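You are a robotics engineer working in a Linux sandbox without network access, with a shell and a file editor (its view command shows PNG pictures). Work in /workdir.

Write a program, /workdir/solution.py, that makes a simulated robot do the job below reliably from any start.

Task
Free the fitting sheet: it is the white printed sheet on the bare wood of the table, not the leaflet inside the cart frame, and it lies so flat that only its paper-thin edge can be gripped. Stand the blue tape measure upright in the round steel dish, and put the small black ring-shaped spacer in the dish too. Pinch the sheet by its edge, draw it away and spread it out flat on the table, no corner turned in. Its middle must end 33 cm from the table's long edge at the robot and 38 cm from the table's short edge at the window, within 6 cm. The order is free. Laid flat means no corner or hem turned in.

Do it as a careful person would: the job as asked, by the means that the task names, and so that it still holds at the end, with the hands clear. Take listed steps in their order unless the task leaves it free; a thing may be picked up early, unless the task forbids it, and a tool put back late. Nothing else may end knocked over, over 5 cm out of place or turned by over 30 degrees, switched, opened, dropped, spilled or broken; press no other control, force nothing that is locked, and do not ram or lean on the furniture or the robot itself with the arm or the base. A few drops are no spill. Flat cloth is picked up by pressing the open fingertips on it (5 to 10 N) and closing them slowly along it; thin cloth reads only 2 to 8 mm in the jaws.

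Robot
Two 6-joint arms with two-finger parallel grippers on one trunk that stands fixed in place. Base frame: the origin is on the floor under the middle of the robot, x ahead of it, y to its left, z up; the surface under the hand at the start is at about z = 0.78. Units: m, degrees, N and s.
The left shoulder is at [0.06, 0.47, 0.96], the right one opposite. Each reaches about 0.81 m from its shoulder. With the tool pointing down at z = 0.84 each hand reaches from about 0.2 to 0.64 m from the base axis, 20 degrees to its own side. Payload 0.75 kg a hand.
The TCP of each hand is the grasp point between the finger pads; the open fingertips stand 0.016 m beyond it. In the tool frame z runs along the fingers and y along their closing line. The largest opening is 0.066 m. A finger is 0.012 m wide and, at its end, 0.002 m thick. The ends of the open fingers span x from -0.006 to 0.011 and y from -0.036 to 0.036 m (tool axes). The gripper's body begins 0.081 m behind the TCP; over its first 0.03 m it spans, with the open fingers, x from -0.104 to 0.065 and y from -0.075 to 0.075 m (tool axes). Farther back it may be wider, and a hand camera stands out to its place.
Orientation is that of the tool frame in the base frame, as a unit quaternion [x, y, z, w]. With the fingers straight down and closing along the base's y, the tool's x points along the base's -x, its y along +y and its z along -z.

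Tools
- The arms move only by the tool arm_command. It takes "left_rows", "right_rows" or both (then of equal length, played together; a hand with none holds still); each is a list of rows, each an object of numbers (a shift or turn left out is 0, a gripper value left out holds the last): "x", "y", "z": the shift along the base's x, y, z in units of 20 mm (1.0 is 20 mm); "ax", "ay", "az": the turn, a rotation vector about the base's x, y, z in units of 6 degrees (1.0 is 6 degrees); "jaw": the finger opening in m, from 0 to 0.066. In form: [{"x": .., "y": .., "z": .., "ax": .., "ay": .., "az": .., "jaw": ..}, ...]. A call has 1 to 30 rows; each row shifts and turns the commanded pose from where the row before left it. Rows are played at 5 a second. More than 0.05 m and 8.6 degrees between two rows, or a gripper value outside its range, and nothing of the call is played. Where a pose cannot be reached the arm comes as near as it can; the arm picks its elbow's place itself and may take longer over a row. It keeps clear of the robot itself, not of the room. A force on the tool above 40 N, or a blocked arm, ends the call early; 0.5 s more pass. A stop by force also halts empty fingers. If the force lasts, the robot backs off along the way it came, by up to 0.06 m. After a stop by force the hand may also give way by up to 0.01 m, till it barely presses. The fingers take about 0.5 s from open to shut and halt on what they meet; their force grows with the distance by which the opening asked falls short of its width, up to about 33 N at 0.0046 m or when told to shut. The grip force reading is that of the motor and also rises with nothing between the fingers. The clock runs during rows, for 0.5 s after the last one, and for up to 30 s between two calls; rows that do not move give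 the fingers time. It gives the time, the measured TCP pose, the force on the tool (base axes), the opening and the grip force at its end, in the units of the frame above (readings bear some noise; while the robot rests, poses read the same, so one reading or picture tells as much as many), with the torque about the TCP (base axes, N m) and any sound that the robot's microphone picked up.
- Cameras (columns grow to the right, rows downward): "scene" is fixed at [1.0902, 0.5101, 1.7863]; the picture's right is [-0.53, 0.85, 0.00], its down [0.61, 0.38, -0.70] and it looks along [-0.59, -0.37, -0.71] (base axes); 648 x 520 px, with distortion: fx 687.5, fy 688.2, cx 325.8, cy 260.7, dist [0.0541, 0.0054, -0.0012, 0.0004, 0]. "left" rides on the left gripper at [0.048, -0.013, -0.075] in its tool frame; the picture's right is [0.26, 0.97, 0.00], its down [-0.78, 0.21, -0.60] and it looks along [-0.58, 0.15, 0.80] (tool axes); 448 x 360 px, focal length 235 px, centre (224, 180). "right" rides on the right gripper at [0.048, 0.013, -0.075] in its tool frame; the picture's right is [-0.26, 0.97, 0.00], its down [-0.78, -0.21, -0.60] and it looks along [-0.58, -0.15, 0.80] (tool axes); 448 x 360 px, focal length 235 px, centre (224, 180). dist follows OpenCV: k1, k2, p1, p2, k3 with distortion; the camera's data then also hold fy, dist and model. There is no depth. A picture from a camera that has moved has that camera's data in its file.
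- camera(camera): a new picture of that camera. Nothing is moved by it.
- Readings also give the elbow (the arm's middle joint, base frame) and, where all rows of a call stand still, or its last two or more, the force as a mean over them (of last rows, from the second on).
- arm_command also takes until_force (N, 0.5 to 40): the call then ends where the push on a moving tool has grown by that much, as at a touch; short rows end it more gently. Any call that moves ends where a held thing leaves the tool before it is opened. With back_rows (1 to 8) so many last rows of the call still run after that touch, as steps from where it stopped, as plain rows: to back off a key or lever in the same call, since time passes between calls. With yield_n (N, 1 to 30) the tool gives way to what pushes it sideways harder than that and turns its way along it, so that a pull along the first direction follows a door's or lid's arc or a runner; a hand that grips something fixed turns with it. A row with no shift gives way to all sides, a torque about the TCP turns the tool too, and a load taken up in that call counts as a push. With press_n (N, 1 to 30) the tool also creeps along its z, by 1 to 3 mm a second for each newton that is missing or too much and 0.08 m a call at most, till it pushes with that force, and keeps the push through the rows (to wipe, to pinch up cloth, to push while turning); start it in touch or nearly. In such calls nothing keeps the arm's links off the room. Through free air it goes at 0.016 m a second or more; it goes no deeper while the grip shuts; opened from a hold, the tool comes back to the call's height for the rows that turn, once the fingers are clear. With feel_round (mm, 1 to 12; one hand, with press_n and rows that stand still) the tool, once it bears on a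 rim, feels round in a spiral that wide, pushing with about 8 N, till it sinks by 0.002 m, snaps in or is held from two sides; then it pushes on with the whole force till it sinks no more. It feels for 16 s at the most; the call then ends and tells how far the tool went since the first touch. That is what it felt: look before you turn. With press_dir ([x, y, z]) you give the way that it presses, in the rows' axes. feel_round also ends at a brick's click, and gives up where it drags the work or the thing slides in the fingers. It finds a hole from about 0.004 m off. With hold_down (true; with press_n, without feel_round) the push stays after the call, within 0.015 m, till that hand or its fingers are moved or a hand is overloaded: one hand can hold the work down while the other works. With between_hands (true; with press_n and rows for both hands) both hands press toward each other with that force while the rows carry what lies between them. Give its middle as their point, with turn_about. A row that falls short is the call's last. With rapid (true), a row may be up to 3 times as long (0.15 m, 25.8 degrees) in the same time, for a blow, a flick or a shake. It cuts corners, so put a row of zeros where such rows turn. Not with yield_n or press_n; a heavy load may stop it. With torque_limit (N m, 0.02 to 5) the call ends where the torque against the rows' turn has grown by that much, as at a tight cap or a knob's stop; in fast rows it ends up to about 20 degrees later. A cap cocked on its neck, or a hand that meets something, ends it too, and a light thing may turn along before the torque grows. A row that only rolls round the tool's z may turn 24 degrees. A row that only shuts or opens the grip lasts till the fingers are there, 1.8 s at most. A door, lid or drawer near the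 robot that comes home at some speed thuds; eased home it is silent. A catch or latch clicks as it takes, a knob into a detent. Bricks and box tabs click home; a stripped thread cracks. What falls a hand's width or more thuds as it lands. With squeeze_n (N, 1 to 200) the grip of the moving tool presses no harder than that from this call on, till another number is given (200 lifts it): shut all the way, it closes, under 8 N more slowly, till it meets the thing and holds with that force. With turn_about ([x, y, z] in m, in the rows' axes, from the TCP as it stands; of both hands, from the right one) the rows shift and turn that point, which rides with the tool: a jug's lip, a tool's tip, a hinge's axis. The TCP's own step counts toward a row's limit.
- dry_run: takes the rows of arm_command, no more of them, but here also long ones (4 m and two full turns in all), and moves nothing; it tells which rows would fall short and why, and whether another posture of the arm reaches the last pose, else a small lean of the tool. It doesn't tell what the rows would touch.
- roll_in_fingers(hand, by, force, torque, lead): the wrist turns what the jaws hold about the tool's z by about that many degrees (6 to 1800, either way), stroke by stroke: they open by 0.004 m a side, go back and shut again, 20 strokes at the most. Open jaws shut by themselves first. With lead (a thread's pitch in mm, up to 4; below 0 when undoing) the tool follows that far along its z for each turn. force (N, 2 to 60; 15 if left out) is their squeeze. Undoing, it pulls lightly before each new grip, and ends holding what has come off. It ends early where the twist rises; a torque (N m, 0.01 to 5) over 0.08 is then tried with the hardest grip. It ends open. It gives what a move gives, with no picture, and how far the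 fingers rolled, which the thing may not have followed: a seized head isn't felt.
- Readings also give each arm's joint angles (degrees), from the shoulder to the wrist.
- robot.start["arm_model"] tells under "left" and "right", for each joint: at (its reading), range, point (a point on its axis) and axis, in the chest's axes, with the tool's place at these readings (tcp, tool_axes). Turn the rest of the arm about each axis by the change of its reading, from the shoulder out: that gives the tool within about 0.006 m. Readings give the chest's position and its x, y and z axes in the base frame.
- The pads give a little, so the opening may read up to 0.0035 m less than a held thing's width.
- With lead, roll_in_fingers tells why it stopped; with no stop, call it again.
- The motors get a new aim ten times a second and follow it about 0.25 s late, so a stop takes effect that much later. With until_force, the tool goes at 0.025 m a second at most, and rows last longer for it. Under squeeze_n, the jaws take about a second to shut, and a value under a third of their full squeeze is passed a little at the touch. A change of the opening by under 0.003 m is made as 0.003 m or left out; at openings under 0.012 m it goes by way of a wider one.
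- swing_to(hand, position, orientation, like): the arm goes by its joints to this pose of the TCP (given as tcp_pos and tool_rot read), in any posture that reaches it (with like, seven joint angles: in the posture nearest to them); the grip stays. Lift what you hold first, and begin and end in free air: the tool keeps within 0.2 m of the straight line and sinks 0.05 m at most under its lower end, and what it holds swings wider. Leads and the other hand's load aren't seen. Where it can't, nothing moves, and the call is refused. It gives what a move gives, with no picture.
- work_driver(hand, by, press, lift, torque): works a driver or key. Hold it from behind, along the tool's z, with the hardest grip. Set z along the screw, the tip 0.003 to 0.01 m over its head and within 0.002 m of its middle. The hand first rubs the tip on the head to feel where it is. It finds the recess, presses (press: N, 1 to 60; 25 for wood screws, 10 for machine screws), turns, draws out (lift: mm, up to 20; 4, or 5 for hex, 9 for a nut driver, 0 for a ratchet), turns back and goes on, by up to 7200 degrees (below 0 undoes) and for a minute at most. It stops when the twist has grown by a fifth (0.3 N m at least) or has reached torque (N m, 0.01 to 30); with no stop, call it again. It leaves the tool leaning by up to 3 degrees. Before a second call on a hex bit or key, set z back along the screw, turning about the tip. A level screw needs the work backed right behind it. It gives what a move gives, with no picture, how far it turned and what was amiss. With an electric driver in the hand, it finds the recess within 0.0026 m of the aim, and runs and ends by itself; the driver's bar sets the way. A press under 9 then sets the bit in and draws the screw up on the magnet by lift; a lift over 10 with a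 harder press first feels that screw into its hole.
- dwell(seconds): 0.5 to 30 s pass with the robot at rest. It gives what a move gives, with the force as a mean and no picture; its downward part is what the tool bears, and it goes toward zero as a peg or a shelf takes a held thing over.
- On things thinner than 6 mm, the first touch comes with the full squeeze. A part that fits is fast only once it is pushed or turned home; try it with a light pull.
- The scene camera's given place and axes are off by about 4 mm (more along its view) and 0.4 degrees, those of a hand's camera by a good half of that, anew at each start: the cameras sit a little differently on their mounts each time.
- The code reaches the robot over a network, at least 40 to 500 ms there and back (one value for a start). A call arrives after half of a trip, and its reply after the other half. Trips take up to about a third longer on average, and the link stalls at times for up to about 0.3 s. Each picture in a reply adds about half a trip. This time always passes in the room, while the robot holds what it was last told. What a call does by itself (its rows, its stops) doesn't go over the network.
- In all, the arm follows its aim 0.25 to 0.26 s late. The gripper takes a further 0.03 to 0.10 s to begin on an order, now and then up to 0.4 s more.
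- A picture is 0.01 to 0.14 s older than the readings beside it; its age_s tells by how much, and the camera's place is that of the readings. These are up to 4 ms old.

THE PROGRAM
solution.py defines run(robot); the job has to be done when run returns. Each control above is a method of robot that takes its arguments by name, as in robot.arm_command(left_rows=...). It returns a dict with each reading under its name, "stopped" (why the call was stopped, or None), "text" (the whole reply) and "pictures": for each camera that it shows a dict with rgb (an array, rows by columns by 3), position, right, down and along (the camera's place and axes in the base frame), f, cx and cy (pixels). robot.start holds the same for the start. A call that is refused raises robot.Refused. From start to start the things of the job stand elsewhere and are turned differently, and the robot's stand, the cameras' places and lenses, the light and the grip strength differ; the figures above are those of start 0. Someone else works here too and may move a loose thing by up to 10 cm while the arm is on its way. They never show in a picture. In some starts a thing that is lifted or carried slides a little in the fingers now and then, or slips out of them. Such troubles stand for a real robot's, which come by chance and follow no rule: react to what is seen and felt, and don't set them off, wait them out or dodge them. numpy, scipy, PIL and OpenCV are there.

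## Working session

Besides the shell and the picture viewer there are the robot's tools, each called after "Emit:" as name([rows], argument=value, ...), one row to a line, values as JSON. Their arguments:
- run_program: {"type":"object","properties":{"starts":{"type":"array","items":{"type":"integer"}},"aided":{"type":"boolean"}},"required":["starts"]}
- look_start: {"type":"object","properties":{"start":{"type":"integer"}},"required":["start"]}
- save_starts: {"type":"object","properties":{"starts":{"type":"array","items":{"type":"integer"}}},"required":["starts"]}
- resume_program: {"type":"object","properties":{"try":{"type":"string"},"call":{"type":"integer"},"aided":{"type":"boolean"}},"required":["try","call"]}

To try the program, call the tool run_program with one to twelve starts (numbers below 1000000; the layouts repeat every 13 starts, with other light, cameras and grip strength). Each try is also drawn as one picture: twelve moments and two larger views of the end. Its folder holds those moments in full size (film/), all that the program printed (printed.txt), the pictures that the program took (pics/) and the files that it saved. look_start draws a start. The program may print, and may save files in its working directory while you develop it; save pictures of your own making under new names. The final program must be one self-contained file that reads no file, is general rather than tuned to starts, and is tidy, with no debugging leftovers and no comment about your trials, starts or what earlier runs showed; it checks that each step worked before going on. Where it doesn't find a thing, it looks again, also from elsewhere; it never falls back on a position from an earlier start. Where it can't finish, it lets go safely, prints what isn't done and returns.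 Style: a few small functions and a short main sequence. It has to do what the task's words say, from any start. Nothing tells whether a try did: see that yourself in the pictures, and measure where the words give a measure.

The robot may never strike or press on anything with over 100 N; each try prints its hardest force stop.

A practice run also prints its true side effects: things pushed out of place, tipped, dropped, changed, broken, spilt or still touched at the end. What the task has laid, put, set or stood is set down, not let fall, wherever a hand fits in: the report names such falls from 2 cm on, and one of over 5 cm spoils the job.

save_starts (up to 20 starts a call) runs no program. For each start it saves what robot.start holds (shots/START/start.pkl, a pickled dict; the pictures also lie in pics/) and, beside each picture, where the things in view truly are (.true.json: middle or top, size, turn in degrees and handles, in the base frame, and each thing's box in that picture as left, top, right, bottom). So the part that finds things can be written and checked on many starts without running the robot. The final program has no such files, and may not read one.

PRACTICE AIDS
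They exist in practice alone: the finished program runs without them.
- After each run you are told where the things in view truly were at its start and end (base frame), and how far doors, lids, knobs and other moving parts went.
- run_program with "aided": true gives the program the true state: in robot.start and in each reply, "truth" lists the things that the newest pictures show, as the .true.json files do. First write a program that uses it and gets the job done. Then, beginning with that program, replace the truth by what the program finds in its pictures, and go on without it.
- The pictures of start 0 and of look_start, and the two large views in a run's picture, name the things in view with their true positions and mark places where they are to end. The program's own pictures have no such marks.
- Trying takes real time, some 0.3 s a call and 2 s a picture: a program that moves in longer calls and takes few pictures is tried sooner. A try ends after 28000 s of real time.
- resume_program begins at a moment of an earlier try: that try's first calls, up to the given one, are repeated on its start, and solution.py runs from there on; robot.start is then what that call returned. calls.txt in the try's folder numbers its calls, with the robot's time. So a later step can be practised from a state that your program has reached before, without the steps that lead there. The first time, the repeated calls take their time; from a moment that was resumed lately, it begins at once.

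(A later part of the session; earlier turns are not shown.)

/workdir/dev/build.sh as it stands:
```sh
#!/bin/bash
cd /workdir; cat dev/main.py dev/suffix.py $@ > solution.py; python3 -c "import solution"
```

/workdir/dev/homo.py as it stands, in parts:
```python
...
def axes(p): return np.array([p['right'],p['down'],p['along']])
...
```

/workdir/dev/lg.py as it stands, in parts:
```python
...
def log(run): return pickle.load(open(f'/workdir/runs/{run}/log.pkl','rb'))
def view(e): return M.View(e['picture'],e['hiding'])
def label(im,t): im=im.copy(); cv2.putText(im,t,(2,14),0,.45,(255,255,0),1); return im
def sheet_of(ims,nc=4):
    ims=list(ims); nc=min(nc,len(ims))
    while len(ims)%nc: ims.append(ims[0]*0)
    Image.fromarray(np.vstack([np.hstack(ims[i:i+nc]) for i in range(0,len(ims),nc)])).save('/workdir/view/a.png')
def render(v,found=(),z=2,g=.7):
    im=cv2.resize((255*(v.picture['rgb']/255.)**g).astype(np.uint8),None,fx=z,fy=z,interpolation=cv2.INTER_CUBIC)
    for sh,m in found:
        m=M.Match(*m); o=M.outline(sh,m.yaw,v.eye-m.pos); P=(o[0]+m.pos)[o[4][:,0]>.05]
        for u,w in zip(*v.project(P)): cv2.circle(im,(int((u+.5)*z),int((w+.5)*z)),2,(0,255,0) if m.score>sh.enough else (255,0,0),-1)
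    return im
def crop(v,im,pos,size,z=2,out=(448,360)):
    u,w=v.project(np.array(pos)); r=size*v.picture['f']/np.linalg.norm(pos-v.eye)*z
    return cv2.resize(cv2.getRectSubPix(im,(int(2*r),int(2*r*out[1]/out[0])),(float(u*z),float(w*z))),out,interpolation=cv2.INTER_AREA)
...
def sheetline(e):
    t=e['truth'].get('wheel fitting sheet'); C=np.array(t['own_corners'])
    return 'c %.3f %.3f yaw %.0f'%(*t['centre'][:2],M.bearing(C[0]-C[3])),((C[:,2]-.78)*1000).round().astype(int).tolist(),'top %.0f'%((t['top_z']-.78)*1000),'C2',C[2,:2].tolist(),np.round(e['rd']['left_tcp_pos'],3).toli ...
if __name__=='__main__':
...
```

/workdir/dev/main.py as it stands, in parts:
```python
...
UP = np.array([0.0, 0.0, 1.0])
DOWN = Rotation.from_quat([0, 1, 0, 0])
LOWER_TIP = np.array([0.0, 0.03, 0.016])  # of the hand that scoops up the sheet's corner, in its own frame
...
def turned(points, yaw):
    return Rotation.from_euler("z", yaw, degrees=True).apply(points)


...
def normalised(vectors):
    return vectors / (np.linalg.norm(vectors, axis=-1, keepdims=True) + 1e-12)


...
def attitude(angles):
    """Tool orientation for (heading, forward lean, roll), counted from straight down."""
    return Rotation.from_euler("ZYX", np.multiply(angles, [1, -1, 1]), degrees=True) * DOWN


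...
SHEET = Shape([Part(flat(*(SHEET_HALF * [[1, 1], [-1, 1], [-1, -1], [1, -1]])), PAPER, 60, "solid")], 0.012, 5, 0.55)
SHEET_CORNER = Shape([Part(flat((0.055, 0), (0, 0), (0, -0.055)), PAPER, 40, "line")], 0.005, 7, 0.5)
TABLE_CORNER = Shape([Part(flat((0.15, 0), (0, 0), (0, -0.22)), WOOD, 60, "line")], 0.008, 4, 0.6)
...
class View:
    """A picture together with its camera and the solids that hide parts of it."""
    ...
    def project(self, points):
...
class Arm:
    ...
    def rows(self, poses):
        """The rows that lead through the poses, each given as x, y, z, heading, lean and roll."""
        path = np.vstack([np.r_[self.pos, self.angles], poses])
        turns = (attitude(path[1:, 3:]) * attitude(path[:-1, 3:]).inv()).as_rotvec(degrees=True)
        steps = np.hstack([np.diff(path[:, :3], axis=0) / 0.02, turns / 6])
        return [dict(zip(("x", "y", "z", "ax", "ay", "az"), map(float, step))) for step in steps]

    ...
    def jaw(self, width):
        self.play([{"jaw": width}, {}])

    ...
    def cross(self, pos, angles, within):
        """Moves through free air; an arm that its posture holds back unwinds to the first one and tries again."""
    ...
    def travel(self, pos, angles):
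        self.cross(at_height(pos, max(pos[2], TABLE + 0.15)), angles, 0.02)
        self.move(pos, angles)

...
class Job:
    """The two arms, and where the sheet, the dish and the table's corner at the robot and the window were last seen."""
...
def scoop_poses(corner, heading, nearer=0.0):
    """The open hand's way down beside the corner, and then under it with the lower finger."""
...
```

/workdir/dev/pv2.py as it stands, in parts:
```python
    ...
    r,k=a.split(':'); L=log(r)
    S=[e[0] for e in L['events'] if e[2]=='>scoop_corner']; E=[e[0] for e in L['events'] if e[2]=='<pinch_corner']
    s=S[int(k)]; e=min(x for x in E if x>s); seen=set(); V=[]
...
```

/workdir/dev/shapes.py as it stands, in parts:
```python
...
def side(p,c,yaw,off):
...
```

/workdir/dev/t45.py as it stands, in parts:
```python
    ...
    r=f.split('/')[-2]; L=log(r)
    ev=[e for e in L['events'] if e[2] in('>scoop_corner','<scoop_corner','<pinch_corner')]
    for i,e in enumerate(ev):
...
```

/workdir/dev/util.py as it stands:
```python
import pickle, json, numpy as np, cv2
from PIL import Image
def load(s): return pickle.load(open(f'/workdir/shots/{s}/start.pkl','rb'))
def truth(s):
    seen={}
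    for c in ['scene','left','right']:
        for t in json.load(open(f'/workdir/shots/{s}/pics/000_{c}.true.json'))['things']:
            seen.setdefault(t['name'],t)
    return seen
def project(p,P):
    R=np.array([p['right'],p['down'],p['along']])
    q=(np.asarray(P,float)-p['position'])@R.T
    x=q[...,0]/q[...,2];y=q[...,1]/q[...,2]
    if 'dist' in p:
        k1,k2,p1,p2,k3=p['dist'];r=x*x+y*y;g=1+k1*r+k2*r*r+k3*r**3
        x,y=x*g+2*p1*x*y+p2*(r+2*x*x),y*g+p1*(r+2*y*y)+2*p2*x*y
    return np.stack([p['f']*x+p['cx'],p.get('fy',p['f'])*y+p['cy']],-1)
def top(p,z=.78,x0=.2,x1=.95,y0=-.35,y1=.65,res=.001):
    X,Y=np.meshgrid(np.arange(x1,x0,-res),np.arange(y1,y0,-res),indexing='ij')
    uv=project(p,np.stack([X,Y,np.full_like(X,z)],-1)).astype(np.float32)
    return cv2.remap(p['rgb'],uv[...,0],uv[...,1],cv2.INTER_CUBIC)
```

View /workdir/view/a.png

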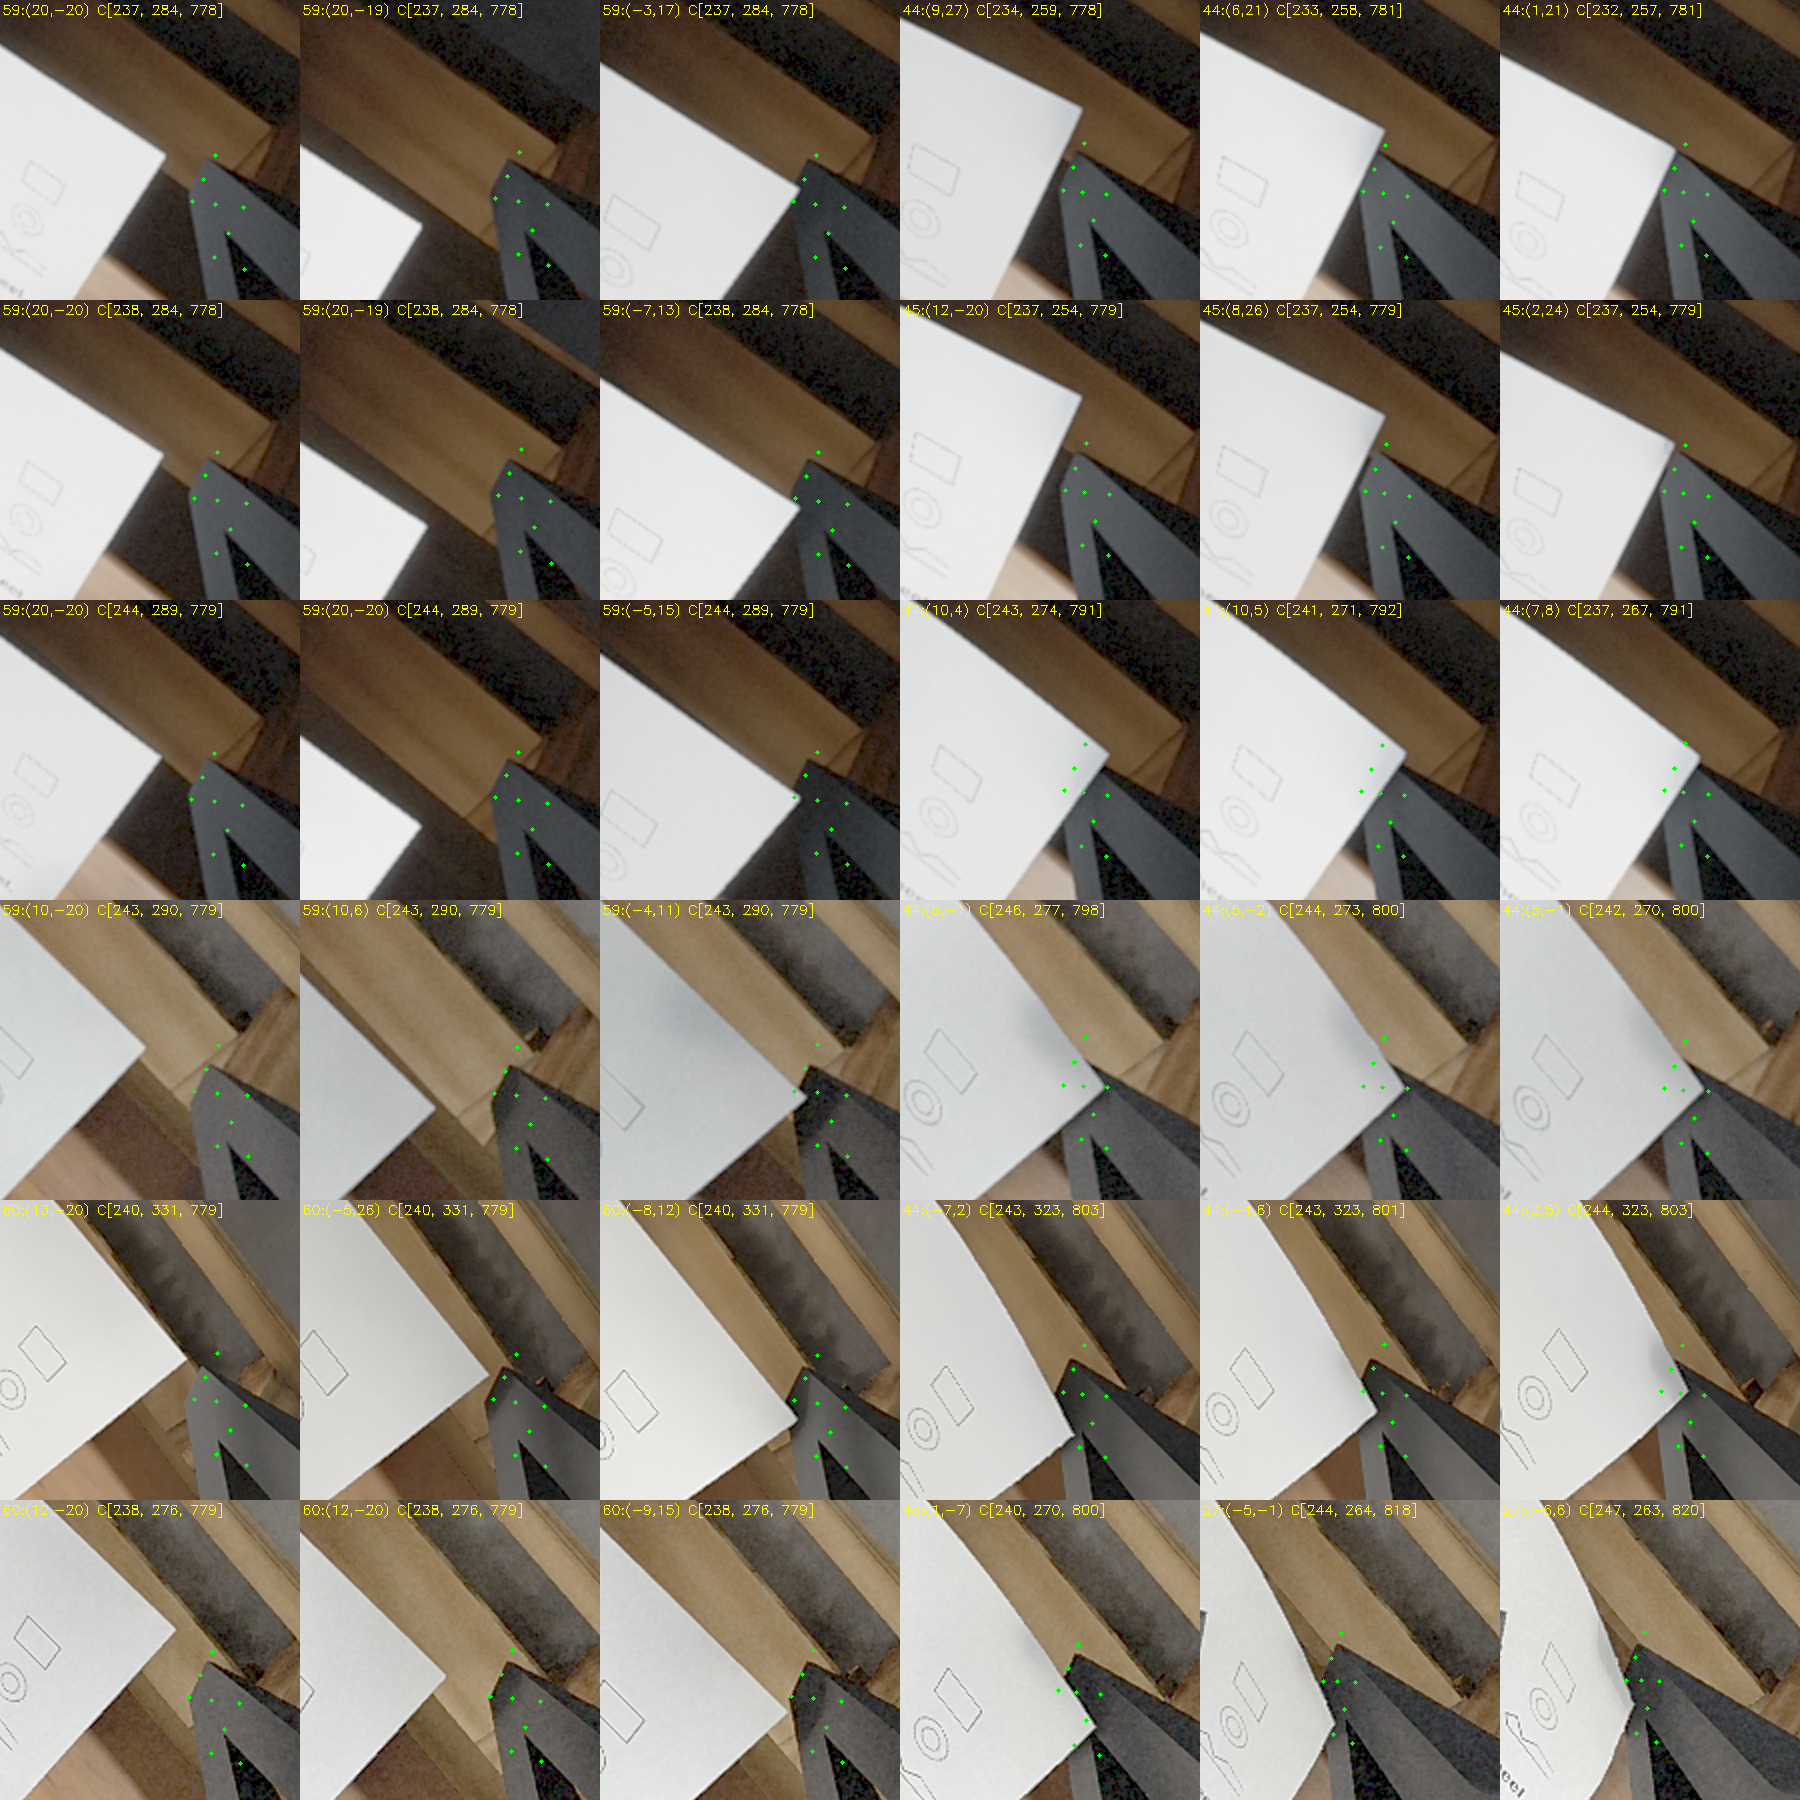

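```bash
cd /workdir && cat dev/homo.py | head -60; python3 -c "import cv2; print(cv2.__version__, hasattr(cv2,'SIFT_create'))"; python3 dev/lg.py 092_start3001:2:7 094_start3007:2:7 095_start3002:3,4
```

```text
import sys; sys.path.insert(0,'/workdir/dev')
from util import *
from motion import *
from scipy.optimize import least_squares
def mask(w):
    m=np.full((360,448),255,np.uint8); d=(0.066-w)/2*2350
    cv2.fillPoly(m,[np.int32([(152+d,98),(156+d,135),(60+d*2,360),(0,360),(0,100)]),np.int32([(304-d,128),(286-d,160),(310-d*2,360),(448,360),(448,200)])],0)
    return m
def axes(p): return np.array([p['right'],p['down'],p['along']])
def rays(p,uv): return np.c_[(uv-[p['cx'],p['cy']])/p['f'],np.ones(len(uv))]
def match(a,b,w):
    Ra,Rb=axes(a),axes(b); K=np.array([[a['f'],0,a['cx']],[0,a['f'],a['cy']],[0,0,1]])
    H=K@Rb@(np.eye(3)+np.outer(a['position']-b['position'],-UP)/(a['position'][2]-TABLE))@Ra.T@np.linalg.inv(K)
    def prep(p):
        g=np.log(p['rgb'].astype(np.float32).mean(2)+10); g=cv2.GaussianBlur(g,(0,0),1)-cv2.GaussianBlur(g,(0,0),6); return np.clip(128+g*900,0,255).astype(np.uint8)
    ga,gb=prep(a),prep(b); m=cv2.erode(mask(w),np.ones((15,15),np.uint8))
    for it in range(2):
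        wa=cv2.warpPerspective(ga,H,(448,360)); mm=cv2.warpPerspective(m,H,(448,360))&m; mm[:8]=0; mm[:,:8]=0; mm[:,-8:]=0; mm[250:]=0
        p0=cv2.goodFeaturesToTrack(wa,400,.005,6,mask=mm)
        p1,st,_=cv2.calcOpticalFlowPyrLK(wa,gb,p0,None,winSize=(17,17),maxLevel=2-it)
        ua=cv2.perspectiveTransform(p0,np.linalg.inv(H))[st[:,0]>0,0]; ub=p1[st[:,0]>0,0]
        H,inl=cv2.findHomography(ua,ub,cv2.RANSAC,1.0)
    return ua[inl[:,0]>0],ub[inl[:,0]>0]
def tilt(a,b,w):
    ua,ub=match(a,b,w); ra,rb=rays(a,ua)@axes(a),rays(b,ub)@axes(b)
    def res(x):
        A=Rotation.from_rotvec([x[0],x[1],0]).apply(ra); B=Rotation.from_rotvec(x[2:5]).apply(rb)
        P=a['position']+A*((TABLE-a['position'][2])/A[:,2:]); q=P-(b['position']+x[5:8])
        return ((q/np.linalg.norm(q,axis=1)[:,None]-B/np.linalg.norm(B,axis=1)[:,None])*235).ravel()
    r=least_squares(res,np.zeros(8),loss='soft_l1',f_scale=.3); sd=np.degrees(np.sqrt(np.diag(np.linalg.inv(r.jac.T@r.jac))))*np.std(r.fun)*1.2
    return Rotation.from_rotvec([*r.x[:2],0]),Rotation.from_rotvec(r.x[2:5]),r.x[5:],len(ua),sd[:2]
def eul(R): return (R*DOWN.inv()).as_euler('ZYX',degrees=True)*[1,-1,1]
if __name__=='__main__':
  for run in sys.argv[1:]:
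    log=pickle.load(open(f'/workdir/runs/{run}/log.pkl','rb'))
    L=[e for e in log if e[0]=='left' and e[4]=='sheet']
    for i in range(0,len(L)-1,3):
        a,b=L[i],L[i+1]; Ea,Eb,t,n,sd=tilt(a[1],b[1],.04)
        Ra,Rb=[Rotation.from_quat(e[3]['left_tool_rot']) for e in (a,b)]
        print(run,'hover read',np.round(eul(Ra)[1:],1),'true',np.round(eul(Ea*Ra)[1:],1),'| pressed read',np.round(eul(Rb)[1:],1),'true',np.round(eul(Eb*Rb)[1:],1),n,np.round(sd,2),np.round(t*1000,1))
4.12.0 True
```

View /workdir/view/a.png

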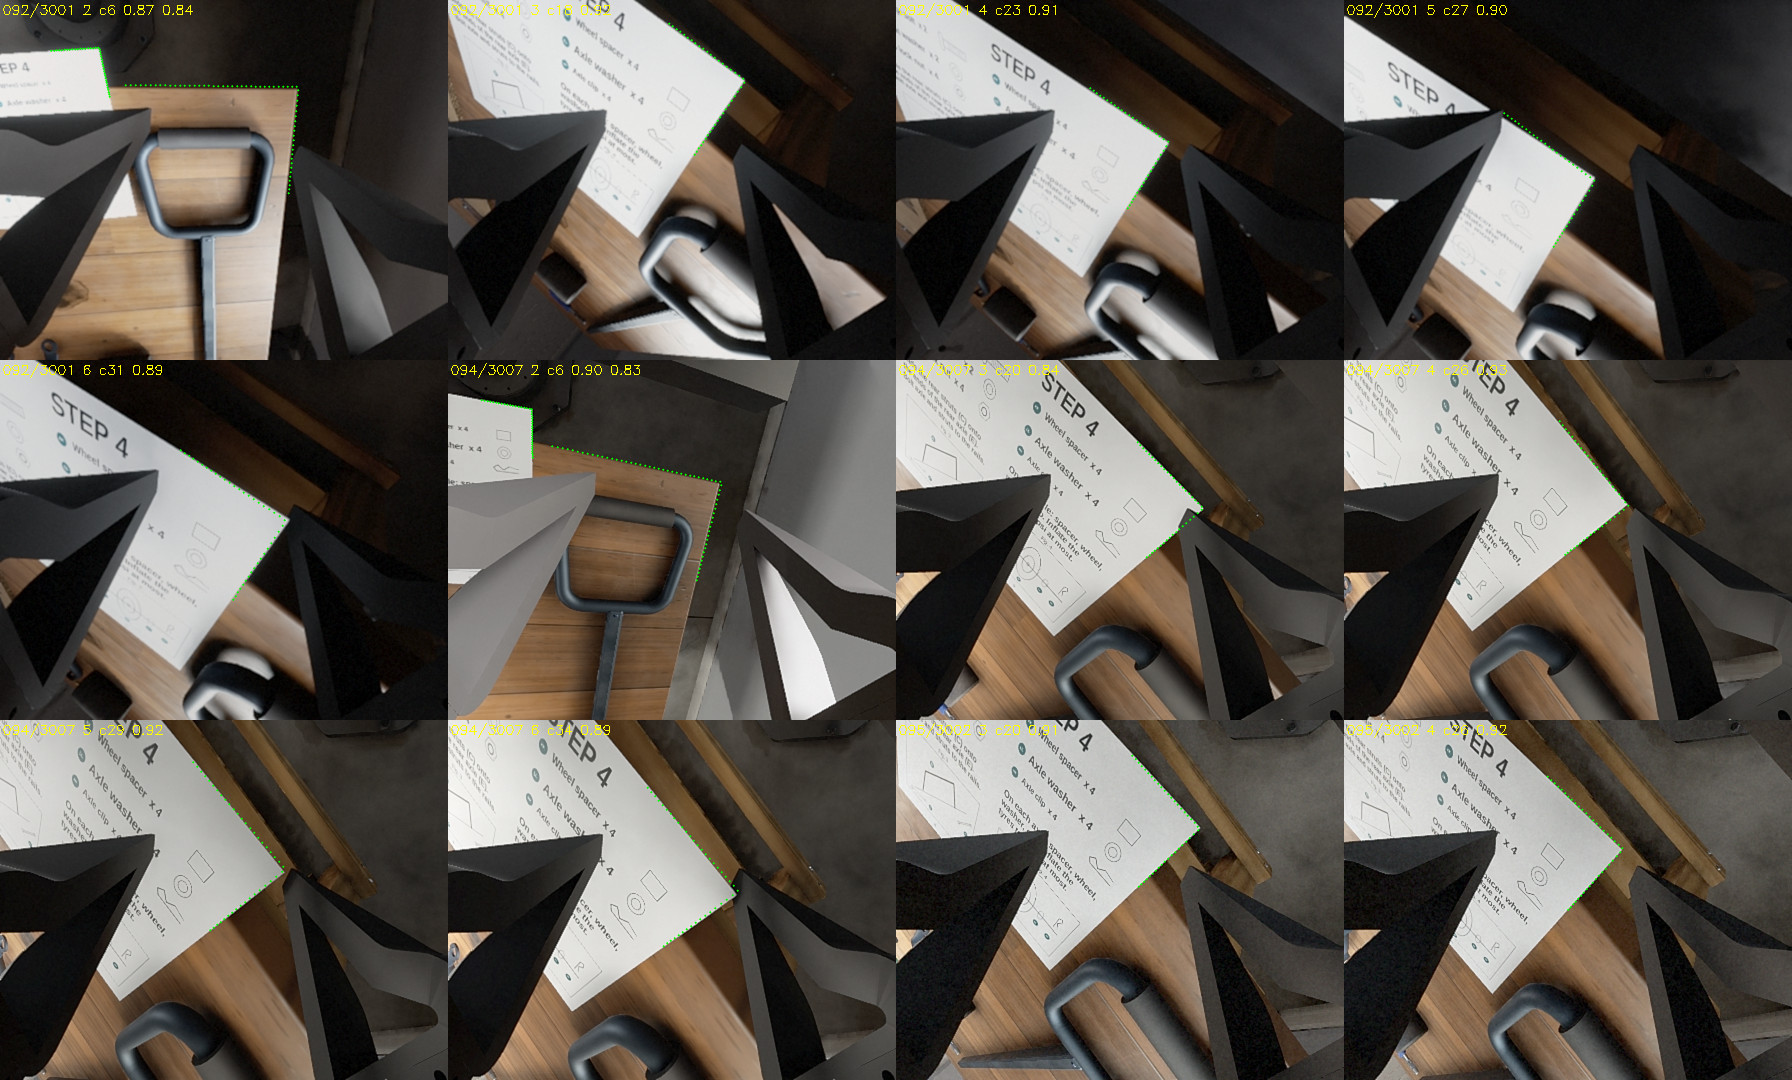

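```bash
cd /workdir && cat > dev/t49.py <<'E'
import sys,os,glob; sys.path.insert(0,'/workdir/dev')
from lg import *
from scipy.optimize import least_squares
from scipy.ndimage import map_coordinates
Rot=M.Rotation
# sheet frame: origin near corner, x along short edge, y out beyond the short edge
def proj(p,x,P):
    q=(P-x[:3])@Rot.from_rotvec(x[3:]).as_matrix(); q[:,2]=np.maximum(q[:,2],1e-3); return q[:,:2]/q[:,2:]*p['f']+[p['cx'],p['cy']]
def start(v,m):
    A=Rot.from_euler('z',-m[1],degrees=True)
    return np.r_[A.apply(v.eye-m[0]),(A*Rot.from_matrix(v.axes.T)).as_rotvec()]
C=np.array([[0,0,0],[.216,0,0],[.216,-.284,0],[0,-.284,0.]])
def edges(v,x):
    p=v.picture; g=cv2.GaussianBlur(np.float32(p['rgb'][...,2]),(0,0),.8); free=cv2.erode(v.free,np.ones((5,5)))
    t=np.linspace(.01,.99,70)[:,None]; P=np.vstack([C[i]+(C[(i+1)%4]-C[i])*t for i in range(4)]); Dv=np.repeat(M.normalised(np.roll(C,-1,0)-C),70,0); side=np.repeat(range(4),70)
    N=np.cross(M.UP,Dv); P[:,2]-=.0015*np.clip(1-P[:,0]/.04,0,1)**2
    for reach in (30,25,18,12,8,5,4,3):
        u=proj(p,x,P); d=M.normalised(proj(p,x,P+Dv*1e-4)-u); n=np.c_[d[:,1],-d[:,0]]; n*=np.sign(((proj(p,x,P+N*1e-4)-u)*n).sum(1))[:,None]
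        s=np.arange(-reach,reach+.1,.25); U=u[:,None]+n[:,None]*s[:,None]
        S=lambda im,U:map_coordinates(im,[U[...,1],U[...,0]],order=1,cval=0)
        c=S(g,U-n[:,None]*1.2)-S(g,U+n[:,None]*1.2); c2=np.minimum(S(g,U-n[:,None]*3),S(g,U-n[:,None]*6))-np.maximum(S(g,U+n[:,None]*3),S(g,U+n[:,None]*6))
        c=np.where((c2>25)&(S(free,U)>.99)&(S(free,U+n[:,None]*6)>.99),c,0); k=c.argmax(1); ok=c.max(1)>15; T=U[np.arange(len(k)),k]
        x0=x.copy()
        r=least_squares(lambda y:np.r_[((proj(p,y,P[ok])-T[ok])*n[ok]).sum(1),(y-x0)*[20,20,20,3,3,3]],x,loss='cauchy',f_scale=max(reach/6,.5)); x=r.x
    res=r.fun[:-6]; return x,[int(((side[ok]==i)&(abs(res)<1)).sum()) for i in range(4)]
def chain(a,xa,b,xb):
    K=lambda p:np.array([[p['f'],0,p['cx']],[0,p['f'],p['cy']],[0,0,1]])
    def Hm(p,x): R=Rot.from_rotvec(x[3:]).as_matrix().T; return K(p)@np.c_[R[:,:2],-R@x[:3]]
    def prep(p):
        g=np.log(p['rgb'].astype(np.float32).mean(2)+10); g=cv2.GaussianBlur(g,(0,0),1)-cv2.GaussianBlur(g,(0,0),6); return np.clip(128+g*700,0,255).astype(np.uint8)
    ga,gb=prep(a.picture),prep(b.picture); e=lambda v:cv2.erode(np.uint8(v.free*255),np.ones((15,15),np.uint8),borderValue=0)
    for it in range(4):
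        H=Hm(b.picture,xb)@np.linalg.inv(Hm(a.picture,xa)); wa=cv2.warpPerspective(ga,H,(448,360)); mm=cv2.warpPerspective(e(a),H,(448,360))&e(b)
        p0=cv2.goodFeaturesToTrack(wa,500,.003,5,mask=mm); P=cv2.perspectiveTransform(p0,np.linalg.inv(Hm(b.picture,xb)))[:,0]
        p1,st,_=cv2.calcOpticalFlowPyrLK(wa,gb,p0,None,winSize=(17,17),maxLevel=max(2-it,0))
        ok=(st[:,0]>0)&(P[:,0]>-.002)&(P[:,0]<.218)&(P[:,1]<.002)&(P[:,1]>-.286); P=np.c_[P,0*P[:,0]][ok]
        r=least_squares(lambda y:(proj(b.picture,y,P)-p1[ok,0]).ravel(),xb,loss='cauchy',f_scale=max(2-it,.4)); xb=r.x
    return xb,int((abs(r.fun.reshape(-1,2)).max(1)<.7).sum())
def poses(L,s,e):
    F=[(L['views'][k],m) for k,n,m,*_ in L['finds'] if s<L['views'][k]['call']<=e and n=='SHEET_CORNER']; out=[]
    for i,(en,m) in enumerate(F):
        v=view(en); x=start(v,m)
        if i==0: x,n=edges(v,x)
        else:
            x[3:]=(dR*Rot.from_rotvec(x[3:])).as_rotvec(); ray=Rot.from_rotvec(x[3:]).apply(v.axes@(m[0]-v.eye)); x[:3]=-ray/-ray[2]*(v.eye[2]-m[0][2]+dz)
            x,n=chain(pv,px,v,x)
        x0=start(v,m); dR=Rot.from_rotvec(x[3:])*Rot.from_rotvec(x0[3:]).inv(); dz=x[2]-x0[2]; pv,px=v,x
        q=Rot.from_quat(en['rd']['left_tool_rot']); pos=np.array(en['rd']['left_tcp_pos']); tip=pos+q.apply([.005,.03,.016])
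        T=Rot.from_rotvec(x[3:])*Rot.from_matrix(v.axes.T).inv()
        ang=lambda q:((q*M.DOWN.inv()).as_euler('ZYX',degrees=True)*[1,-1,1])
        ttip=x[:3]+T.apply(tip-v.eye)
        out.append(dict(n=n,read=ang(q),true=ang(T*q),ttip=ttip,rtip=M.turned(tip-m[0],-m[1]),atip=tip,tc=(T*q).inv().apply(-ttip),bc=q.inv().apply(m[0]-tip),yaw=m[1]))
    return out
if __name__=='__main__':
  for a in sys.argv[1:]:
    r,k=(a+':0').split(':')[:2]; L=log(r)
    s=[e[0] for e in L['events'] if e[2]=='>scoop_corner'][int(k)]; e=min(x[0] for x in L['events'] if x[2]=='<scoop_corner' and x[0]>s)
    print(a); mm=lambda a:str((a*1000).round().astype(int).tolist()).ljust(15)
    for o in poses(L,s,e): print('  read',o['read'].round(1),'true',o['true'].round(1),'tip read',mm(o['atip']),'true',mm(o['ttip']),'believed',mm(o['rtip']),'corner in tool true',mm(o['tc']),'believed',mm(o['bc']),o['n'])
E
python3 dev/t49.py 092_start3001:0 092_start3001:1 092_start3001:3 093_start3005 094_start3007 095_start3002
```

```text
092_start3001:0
  read [ 27.6   0.1 -32.1] true [ 13.7   9.2 -29.7] tip read [246, 299, 820] true [11, 22, 40]    believed [18, 23, 33]    corner in tool true [22, 2, 41]     believed [23, 2, 38]     [70, 19, 19, 18]
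  read [ 23.9  -0.4 -32.1] true [  9.3   7.7 -28.3] tip read [229, 284, 800] true [-12, 11, 18]   believed [-6, 13, 13]    corner in tool true [-8, -3, 23]    believed [-4, -4, 18]    81
  read [ 23.5   0.1 -31.9] true [  7.6   6.  -27. ] tip read [237, 281, 769] true [-14, 10, -15]  believed [-13, 7, -18]   corner in tool true [-14, -17, -7]  believed [-12, -17, -10] 42
  read [ 23.7   0.2 -32.1] true [  8.1   6.4 -27.1] tip read [255, 273, 770] true [5, 1, -14]     believed [4, 0, -17]     corner in tool true [4, -7, -13]    believed [4, -9, -15]    40
092_start3001:1
  read [ 27.8   0.2 -32.5] true [ 13.6   9.4 -30. ] tip read [247, 300, 821] true [10, 23, 41]    believed [19, 24, 34]    corner in tool true [22, 2, 43]     believed [24, 2, 39]     [70, 20, 22, 18]
  read [ 23.8   0.  -31.9] true [  8.8   8.1 -28. ] tip read [230, 285, 798] true [-12, 12, 16]   believed [-6, 13, 11]    corner in tool true [-8, -4, 21]    believed [-5, -6, 17]    72
  read [ 23.6  -0.3 -32.2] true [  7.5   5.6 -27.2] tip read [237, 280, 770] true [-15, 9, -14]   believed [-13, 8, -17]   corner in tool true [-15, -16, -7]  believed [-12, -17, -9]  35
  read [ 24.2   0.  -32.7] true [  8.3   6.4 -27.7] tip read [253, 271, 770] true [1, -2, -15]    believed [2, -2, -17]    corner in tool true [-1, -5, -14]   believed [2, -8, -16]    33
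092_start3001:3
  read [ 28.2  -0.  -32.1] true [ 13.8   8.8 -29.4] tip read [253, 303, 820] true [9, 21, 41]     believed [17, 22, 33]    corner in tool true [20, 3, 42]     believed [21, 2, 38]     [70, 19, 17, 19]
  read [ 28.1  -0.2 -32.3] true [ 13.2   7.7 -28.1] tip read [237, 288, 798] true [-14, 11, 17]   believed [-9, 12, 12]    corner in tool true [-9, -4, 23]    believed [-6, -5, 17]    87
  read [ 28.2  -0.3 -31.7] true [ 12.1   5.6 -26.7] tip read [244, 285, 769] true [-16, 9, -14]   believed [-13, 8, -17]   corner in tool true [-15, -16, -6]  believed [-11, -18, -9]  45
  read [ 28.    0.1 -32.1] true [ 12.1   6.3 -26.9] tip read [262, 277, 769] true [2, -1, -14]    believed [3, -1, -17]    corner in tool true [1, -5, -13]    believed [3, -8, -15]    50
093_start3005
  read [ 26.9   0.1 -32. ] true [ 17.4   4.2 -29.7] tip read [243, 299, 818] true [-2, 9, 35]     believed [1, 11, 32]     corner in tool true [3, 9, 35]      believed [5, 8, 32]      [70, 17, 0, 25]
  read [ 30.6   0.  -31.6] true [ 20.7   3.7 -28.8] tip read [236, 300, 797] true [-14, 13, 13]   believed [-12, 15, 10]   corner in tool true [-8, -9, 20]    believed [-6, -10, 18]   105
  read [ 31.1  -0.1 -32. ] true [ 20.6   2.3 -28.8] tip read [247, 295, 770] true [-10, 6, -16]   believed [-9, 5, -17]    corner in tool true [-8, -15, -10]  believed [-7, -16, -10]  74
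  read [ 30.6  -0.1 -31.7] true [ 20.1   2.5 -28.5] tip read [260, 288, 768] true [4, -2, -18]    believed [4, -2, -19]    corner in tool true [2, -6, -17]    believed [3, -7, -18]    72
094_start3007
  read [ 27.3  -0.  -32. ] true [ 20.6  -1.  -31. ] tip read [247, 333, 816] true [-2, -4, 23]    believed [-6, -4, 32]    corner in tool true [-4, 14, 18]    believed [-7, 18, 26]    [63, 12, 0, 26]
  read [ 31.2  -0.5 -31.5] true [ 24.4  -2.  -31.9] tip read [242, 350, 794] true [-3, 6, 5]      believed [-5, 5, 10]     corner in tool true [-1, -3, 8]     believed [-2, 0, 12]     143
  read [ 31.1   0.3 -32.3] true [ 25.    0.3 -28.3] tip read [245, 352, 768] true [4, 4, -12]     believed [7, 4, -17]     corner in tool true [5, -7, -10]    believed [8, -10, -14]   22
  read [ 30.6   0.1 -32.2] true [ 24.8   0.6 -28.4] tip read [241, 343, 767] true [1, -4, -14]    believed [2, -3, -17]    corner in tool true [-1, -3, -15]   believed [1, -6, -16]    99
095_start3002
  read [ 29.2  -0.4 -31.9] true [ 22.3  -3.3 -31.8] tip read [241, 289, 811] true [8, 14, 41]     believed [8, 12, 31]     corner in tool true [10, 14, 40]    believed [12, 10, 31]    [70, 11, 0, 21]
  read [ 25.   -0.1 -32. ] true [ 18.4  -2.2 -32.4] tip read [229, 289, 792] true [-5, 14, 21]    believed [0, 12, 12]     corner in tool true [-1, -1, 26]    believed [3, -4, 16]     122
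  read [ 24.2   0.2 -32.1] true [ 17.9  -0.9 -32.7] tip read [228, 283, 763] true [-5, 8, -10]    believed [0, 7, -17]     corner in tool true [-2, -13, -3]   believed [2, -15, -11]   100
  read [ 24.7   0.1 -31.6] true [ 18.5  -1.2 -32.1] tip read [231, 273, 762] true [-4, -3, -10]   believed [0, -3, -18]    corner in tool true [-5, -4, -10]   believed [-1, -7, -17]   86
```

```bash
cd /workdir && cat > dev/r5.py <<'E'

def _test(robot):
    job = Job(robot); arm = job.left; arm.jaw(0.06)
    pose = scoop_poses(np.array([0.25, 0.28, 0.86]), 26)[0]; arm.travel(pose[:3], pose[3:])
    def poses(c, h, lean, roll):
        angles = (h, lean, roll); tool = attitude(angles)
        tips = [c + turned([0.005, gap, 0], h) + tool.apply(UP) * d for gap, d in ((0.006, -0.014), (0.018, 0.02), (0.0, 0.02))]
        return np.array([np.r_[t - tool.apply(LOWER_TIP), angles] for t in tips])
    said = 0
    for y in (0.23, 0.28, 0.33):
        for lean, roll in ((0, -32), (-8, -32), (-16, -32), (-8, -36)):
            out = []
            for x in (0.23, 0.245, 0.26):
                lo, hi = 8, 56
                while hi - lo > 3:
                    h = (lo + hi) / 2
                    t = robot.dry_run(left_rows=arm.rows(poses(np.array([x, y, 0.783]), h, lean, roll)))['text']
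                    if 'fall short' in t:
                        hi = h
                        if said < 3 and h < 35: said += 1; print(t[:400])
                    else: lo = h
                out.append(lo)
            print(y, lean, roll, out)
    job.view()
E
dev/build.sh dev/r5.py
```

```text
(no output)
```

Emit:
resume_program(try="087_start3001", call=159, aided=true)

```text
start 3001: the program ran to its end; ended at 211 s after 149 calls; force stops 0; side effects: none; picture: runs/096_start3001/film.png
truly, at the start (base frame, m): tape measure middle [0.435, 0.221, 0.814], turned 177.0 degrees; parts dish top [0.38, -0.14, 0.802], turned 90.0 degrees; wheel spacer middle [0.332, 0.072, 0.791], turned 63.0 degrees; wheel fitting sheet middle [0.415, 0.135, 0.78], its own corners [[0.533, 0.001, 0.78], [0.513, 0.284, 0.78], [0.297, 0.269, 0.78], [0.317, -0.014, 0.78]], 100% lying open; assembly table right end top [0.61, 0.14, 0.78], turned 90.0 degrees; steel parts dish middle [0.38, -0.14, 0.809], turned 90.0 degrees; lock nut middle [0.513, -0.218, 0.849], turned 90.0 degrees
truly, at the end (base frame, m): tape measure middle [0.395, -0.136, 0.836], turned 91.0 degrees; wheel spacer middle [0.354, -0.135, 0.813], turned 0.0 degrees; wheel fitting sheet middle [0.358, 0.148, 0.78], its own corners [[0.476, 0.014, 0.78], [0.455, 0.297, 0.78], [0.24, 0.282, 0.779], [0.26, -0.001, 0.78]], 100% lying open; assembly table right end top [0.61, 0.14, 0.78], turned 90.0 degrees; steel parts dish middle [0.38, -0.14, 0.809], turned 90.0 degrees; lock nut middle [0.513, -0.218, 0.849], turned 90.0 degrees; tow handle middle [0.762, 0.4, 0.793], turned 90.0 degrees
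left hand would fall short: row 2 (row 2: the arm would meet the robot's body; short by 0.03 m and 0.0 degrees; another posture of the arm reaches the last pose)
left hand would fall short: row 2 (row 2: the arm would meet the robot's body; short by 0.018 m and 0.0 degrees; another posture of the arm reaches the last pose)
0.23 0 -32 [26.0, 32.0, 35.0]
left hand would fall short: row 2 (row 2: the arm would meet the robot's body; short by 0.009 m and 0.0 degrees; another posture of the arm reaches the last pose)
0.23 -8 -32 [29.0, 41.0, 50.0]
0.23 -16 -32 [35.0, 44.0, 53.0]
0.23 -8 -36 [26.0, 38.0, 50.0]
0.28 0 -32 [26.0, 35.0, 44.0]
0.28 -8 -32 [29.0, 41.0, 53.0]
0.28 -16 -32 [35.0, 44.0, 53.0]
0.28 -8 -36 [26.0, 38.0, 50.0]
0.33 0 -32 [26.0, 35.0, 50.0]
0.33 -8 -32 [29.0, 41.0, 53.0]
0.33 -16 -32 [35.0, 44.0, 53.0]
0.33 -8 -36 [26.0, 38.0, 50.0]
 stops 0
```

```bash
cd /workdir && cat > dev/t50.py <<'E'
import sys; sys.path.insert(0,'/workdir/dev')
from lg import *
ims=[]
for r in sys.argv[1:]:
    L=log(r); s=[e[0] for e in L['events'] if e[2]=='>draw_sheet'][0]
    e=next(v for v in L['views'] if v['call']>s and 'dist' in v['picture']); v=M.View(e['picture']); im=render(v,z=3,g=.5); rd=e['rd']
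    q=M.Rotation.from_quat(rd['left_tool_rot']); p=np.array(rd['left_tcp_pos'])
    for x in (-.104,.065):
        for y in (-.075,.075):
            for z in (-.081,-.111):
                u,w=v.project(p+q.apply([x,y,z])); cv2.circle(im,(int(3*u),int(3*w)),4,(255,0,0) if x<0 else (0,255,0),-1)
    ims.append(label(crop(v,im,p+[0,.04,.05],.2,z=3,out=(600,480)),r))
sheet_of(ims,3)
E
python3 dev/t50.py 087_start3000 087_start3002 087_start3003 087_start3004 087_start3006 087_start3007 085_start2014 085_start2015 085_start2016
```

```text
(no output)
```

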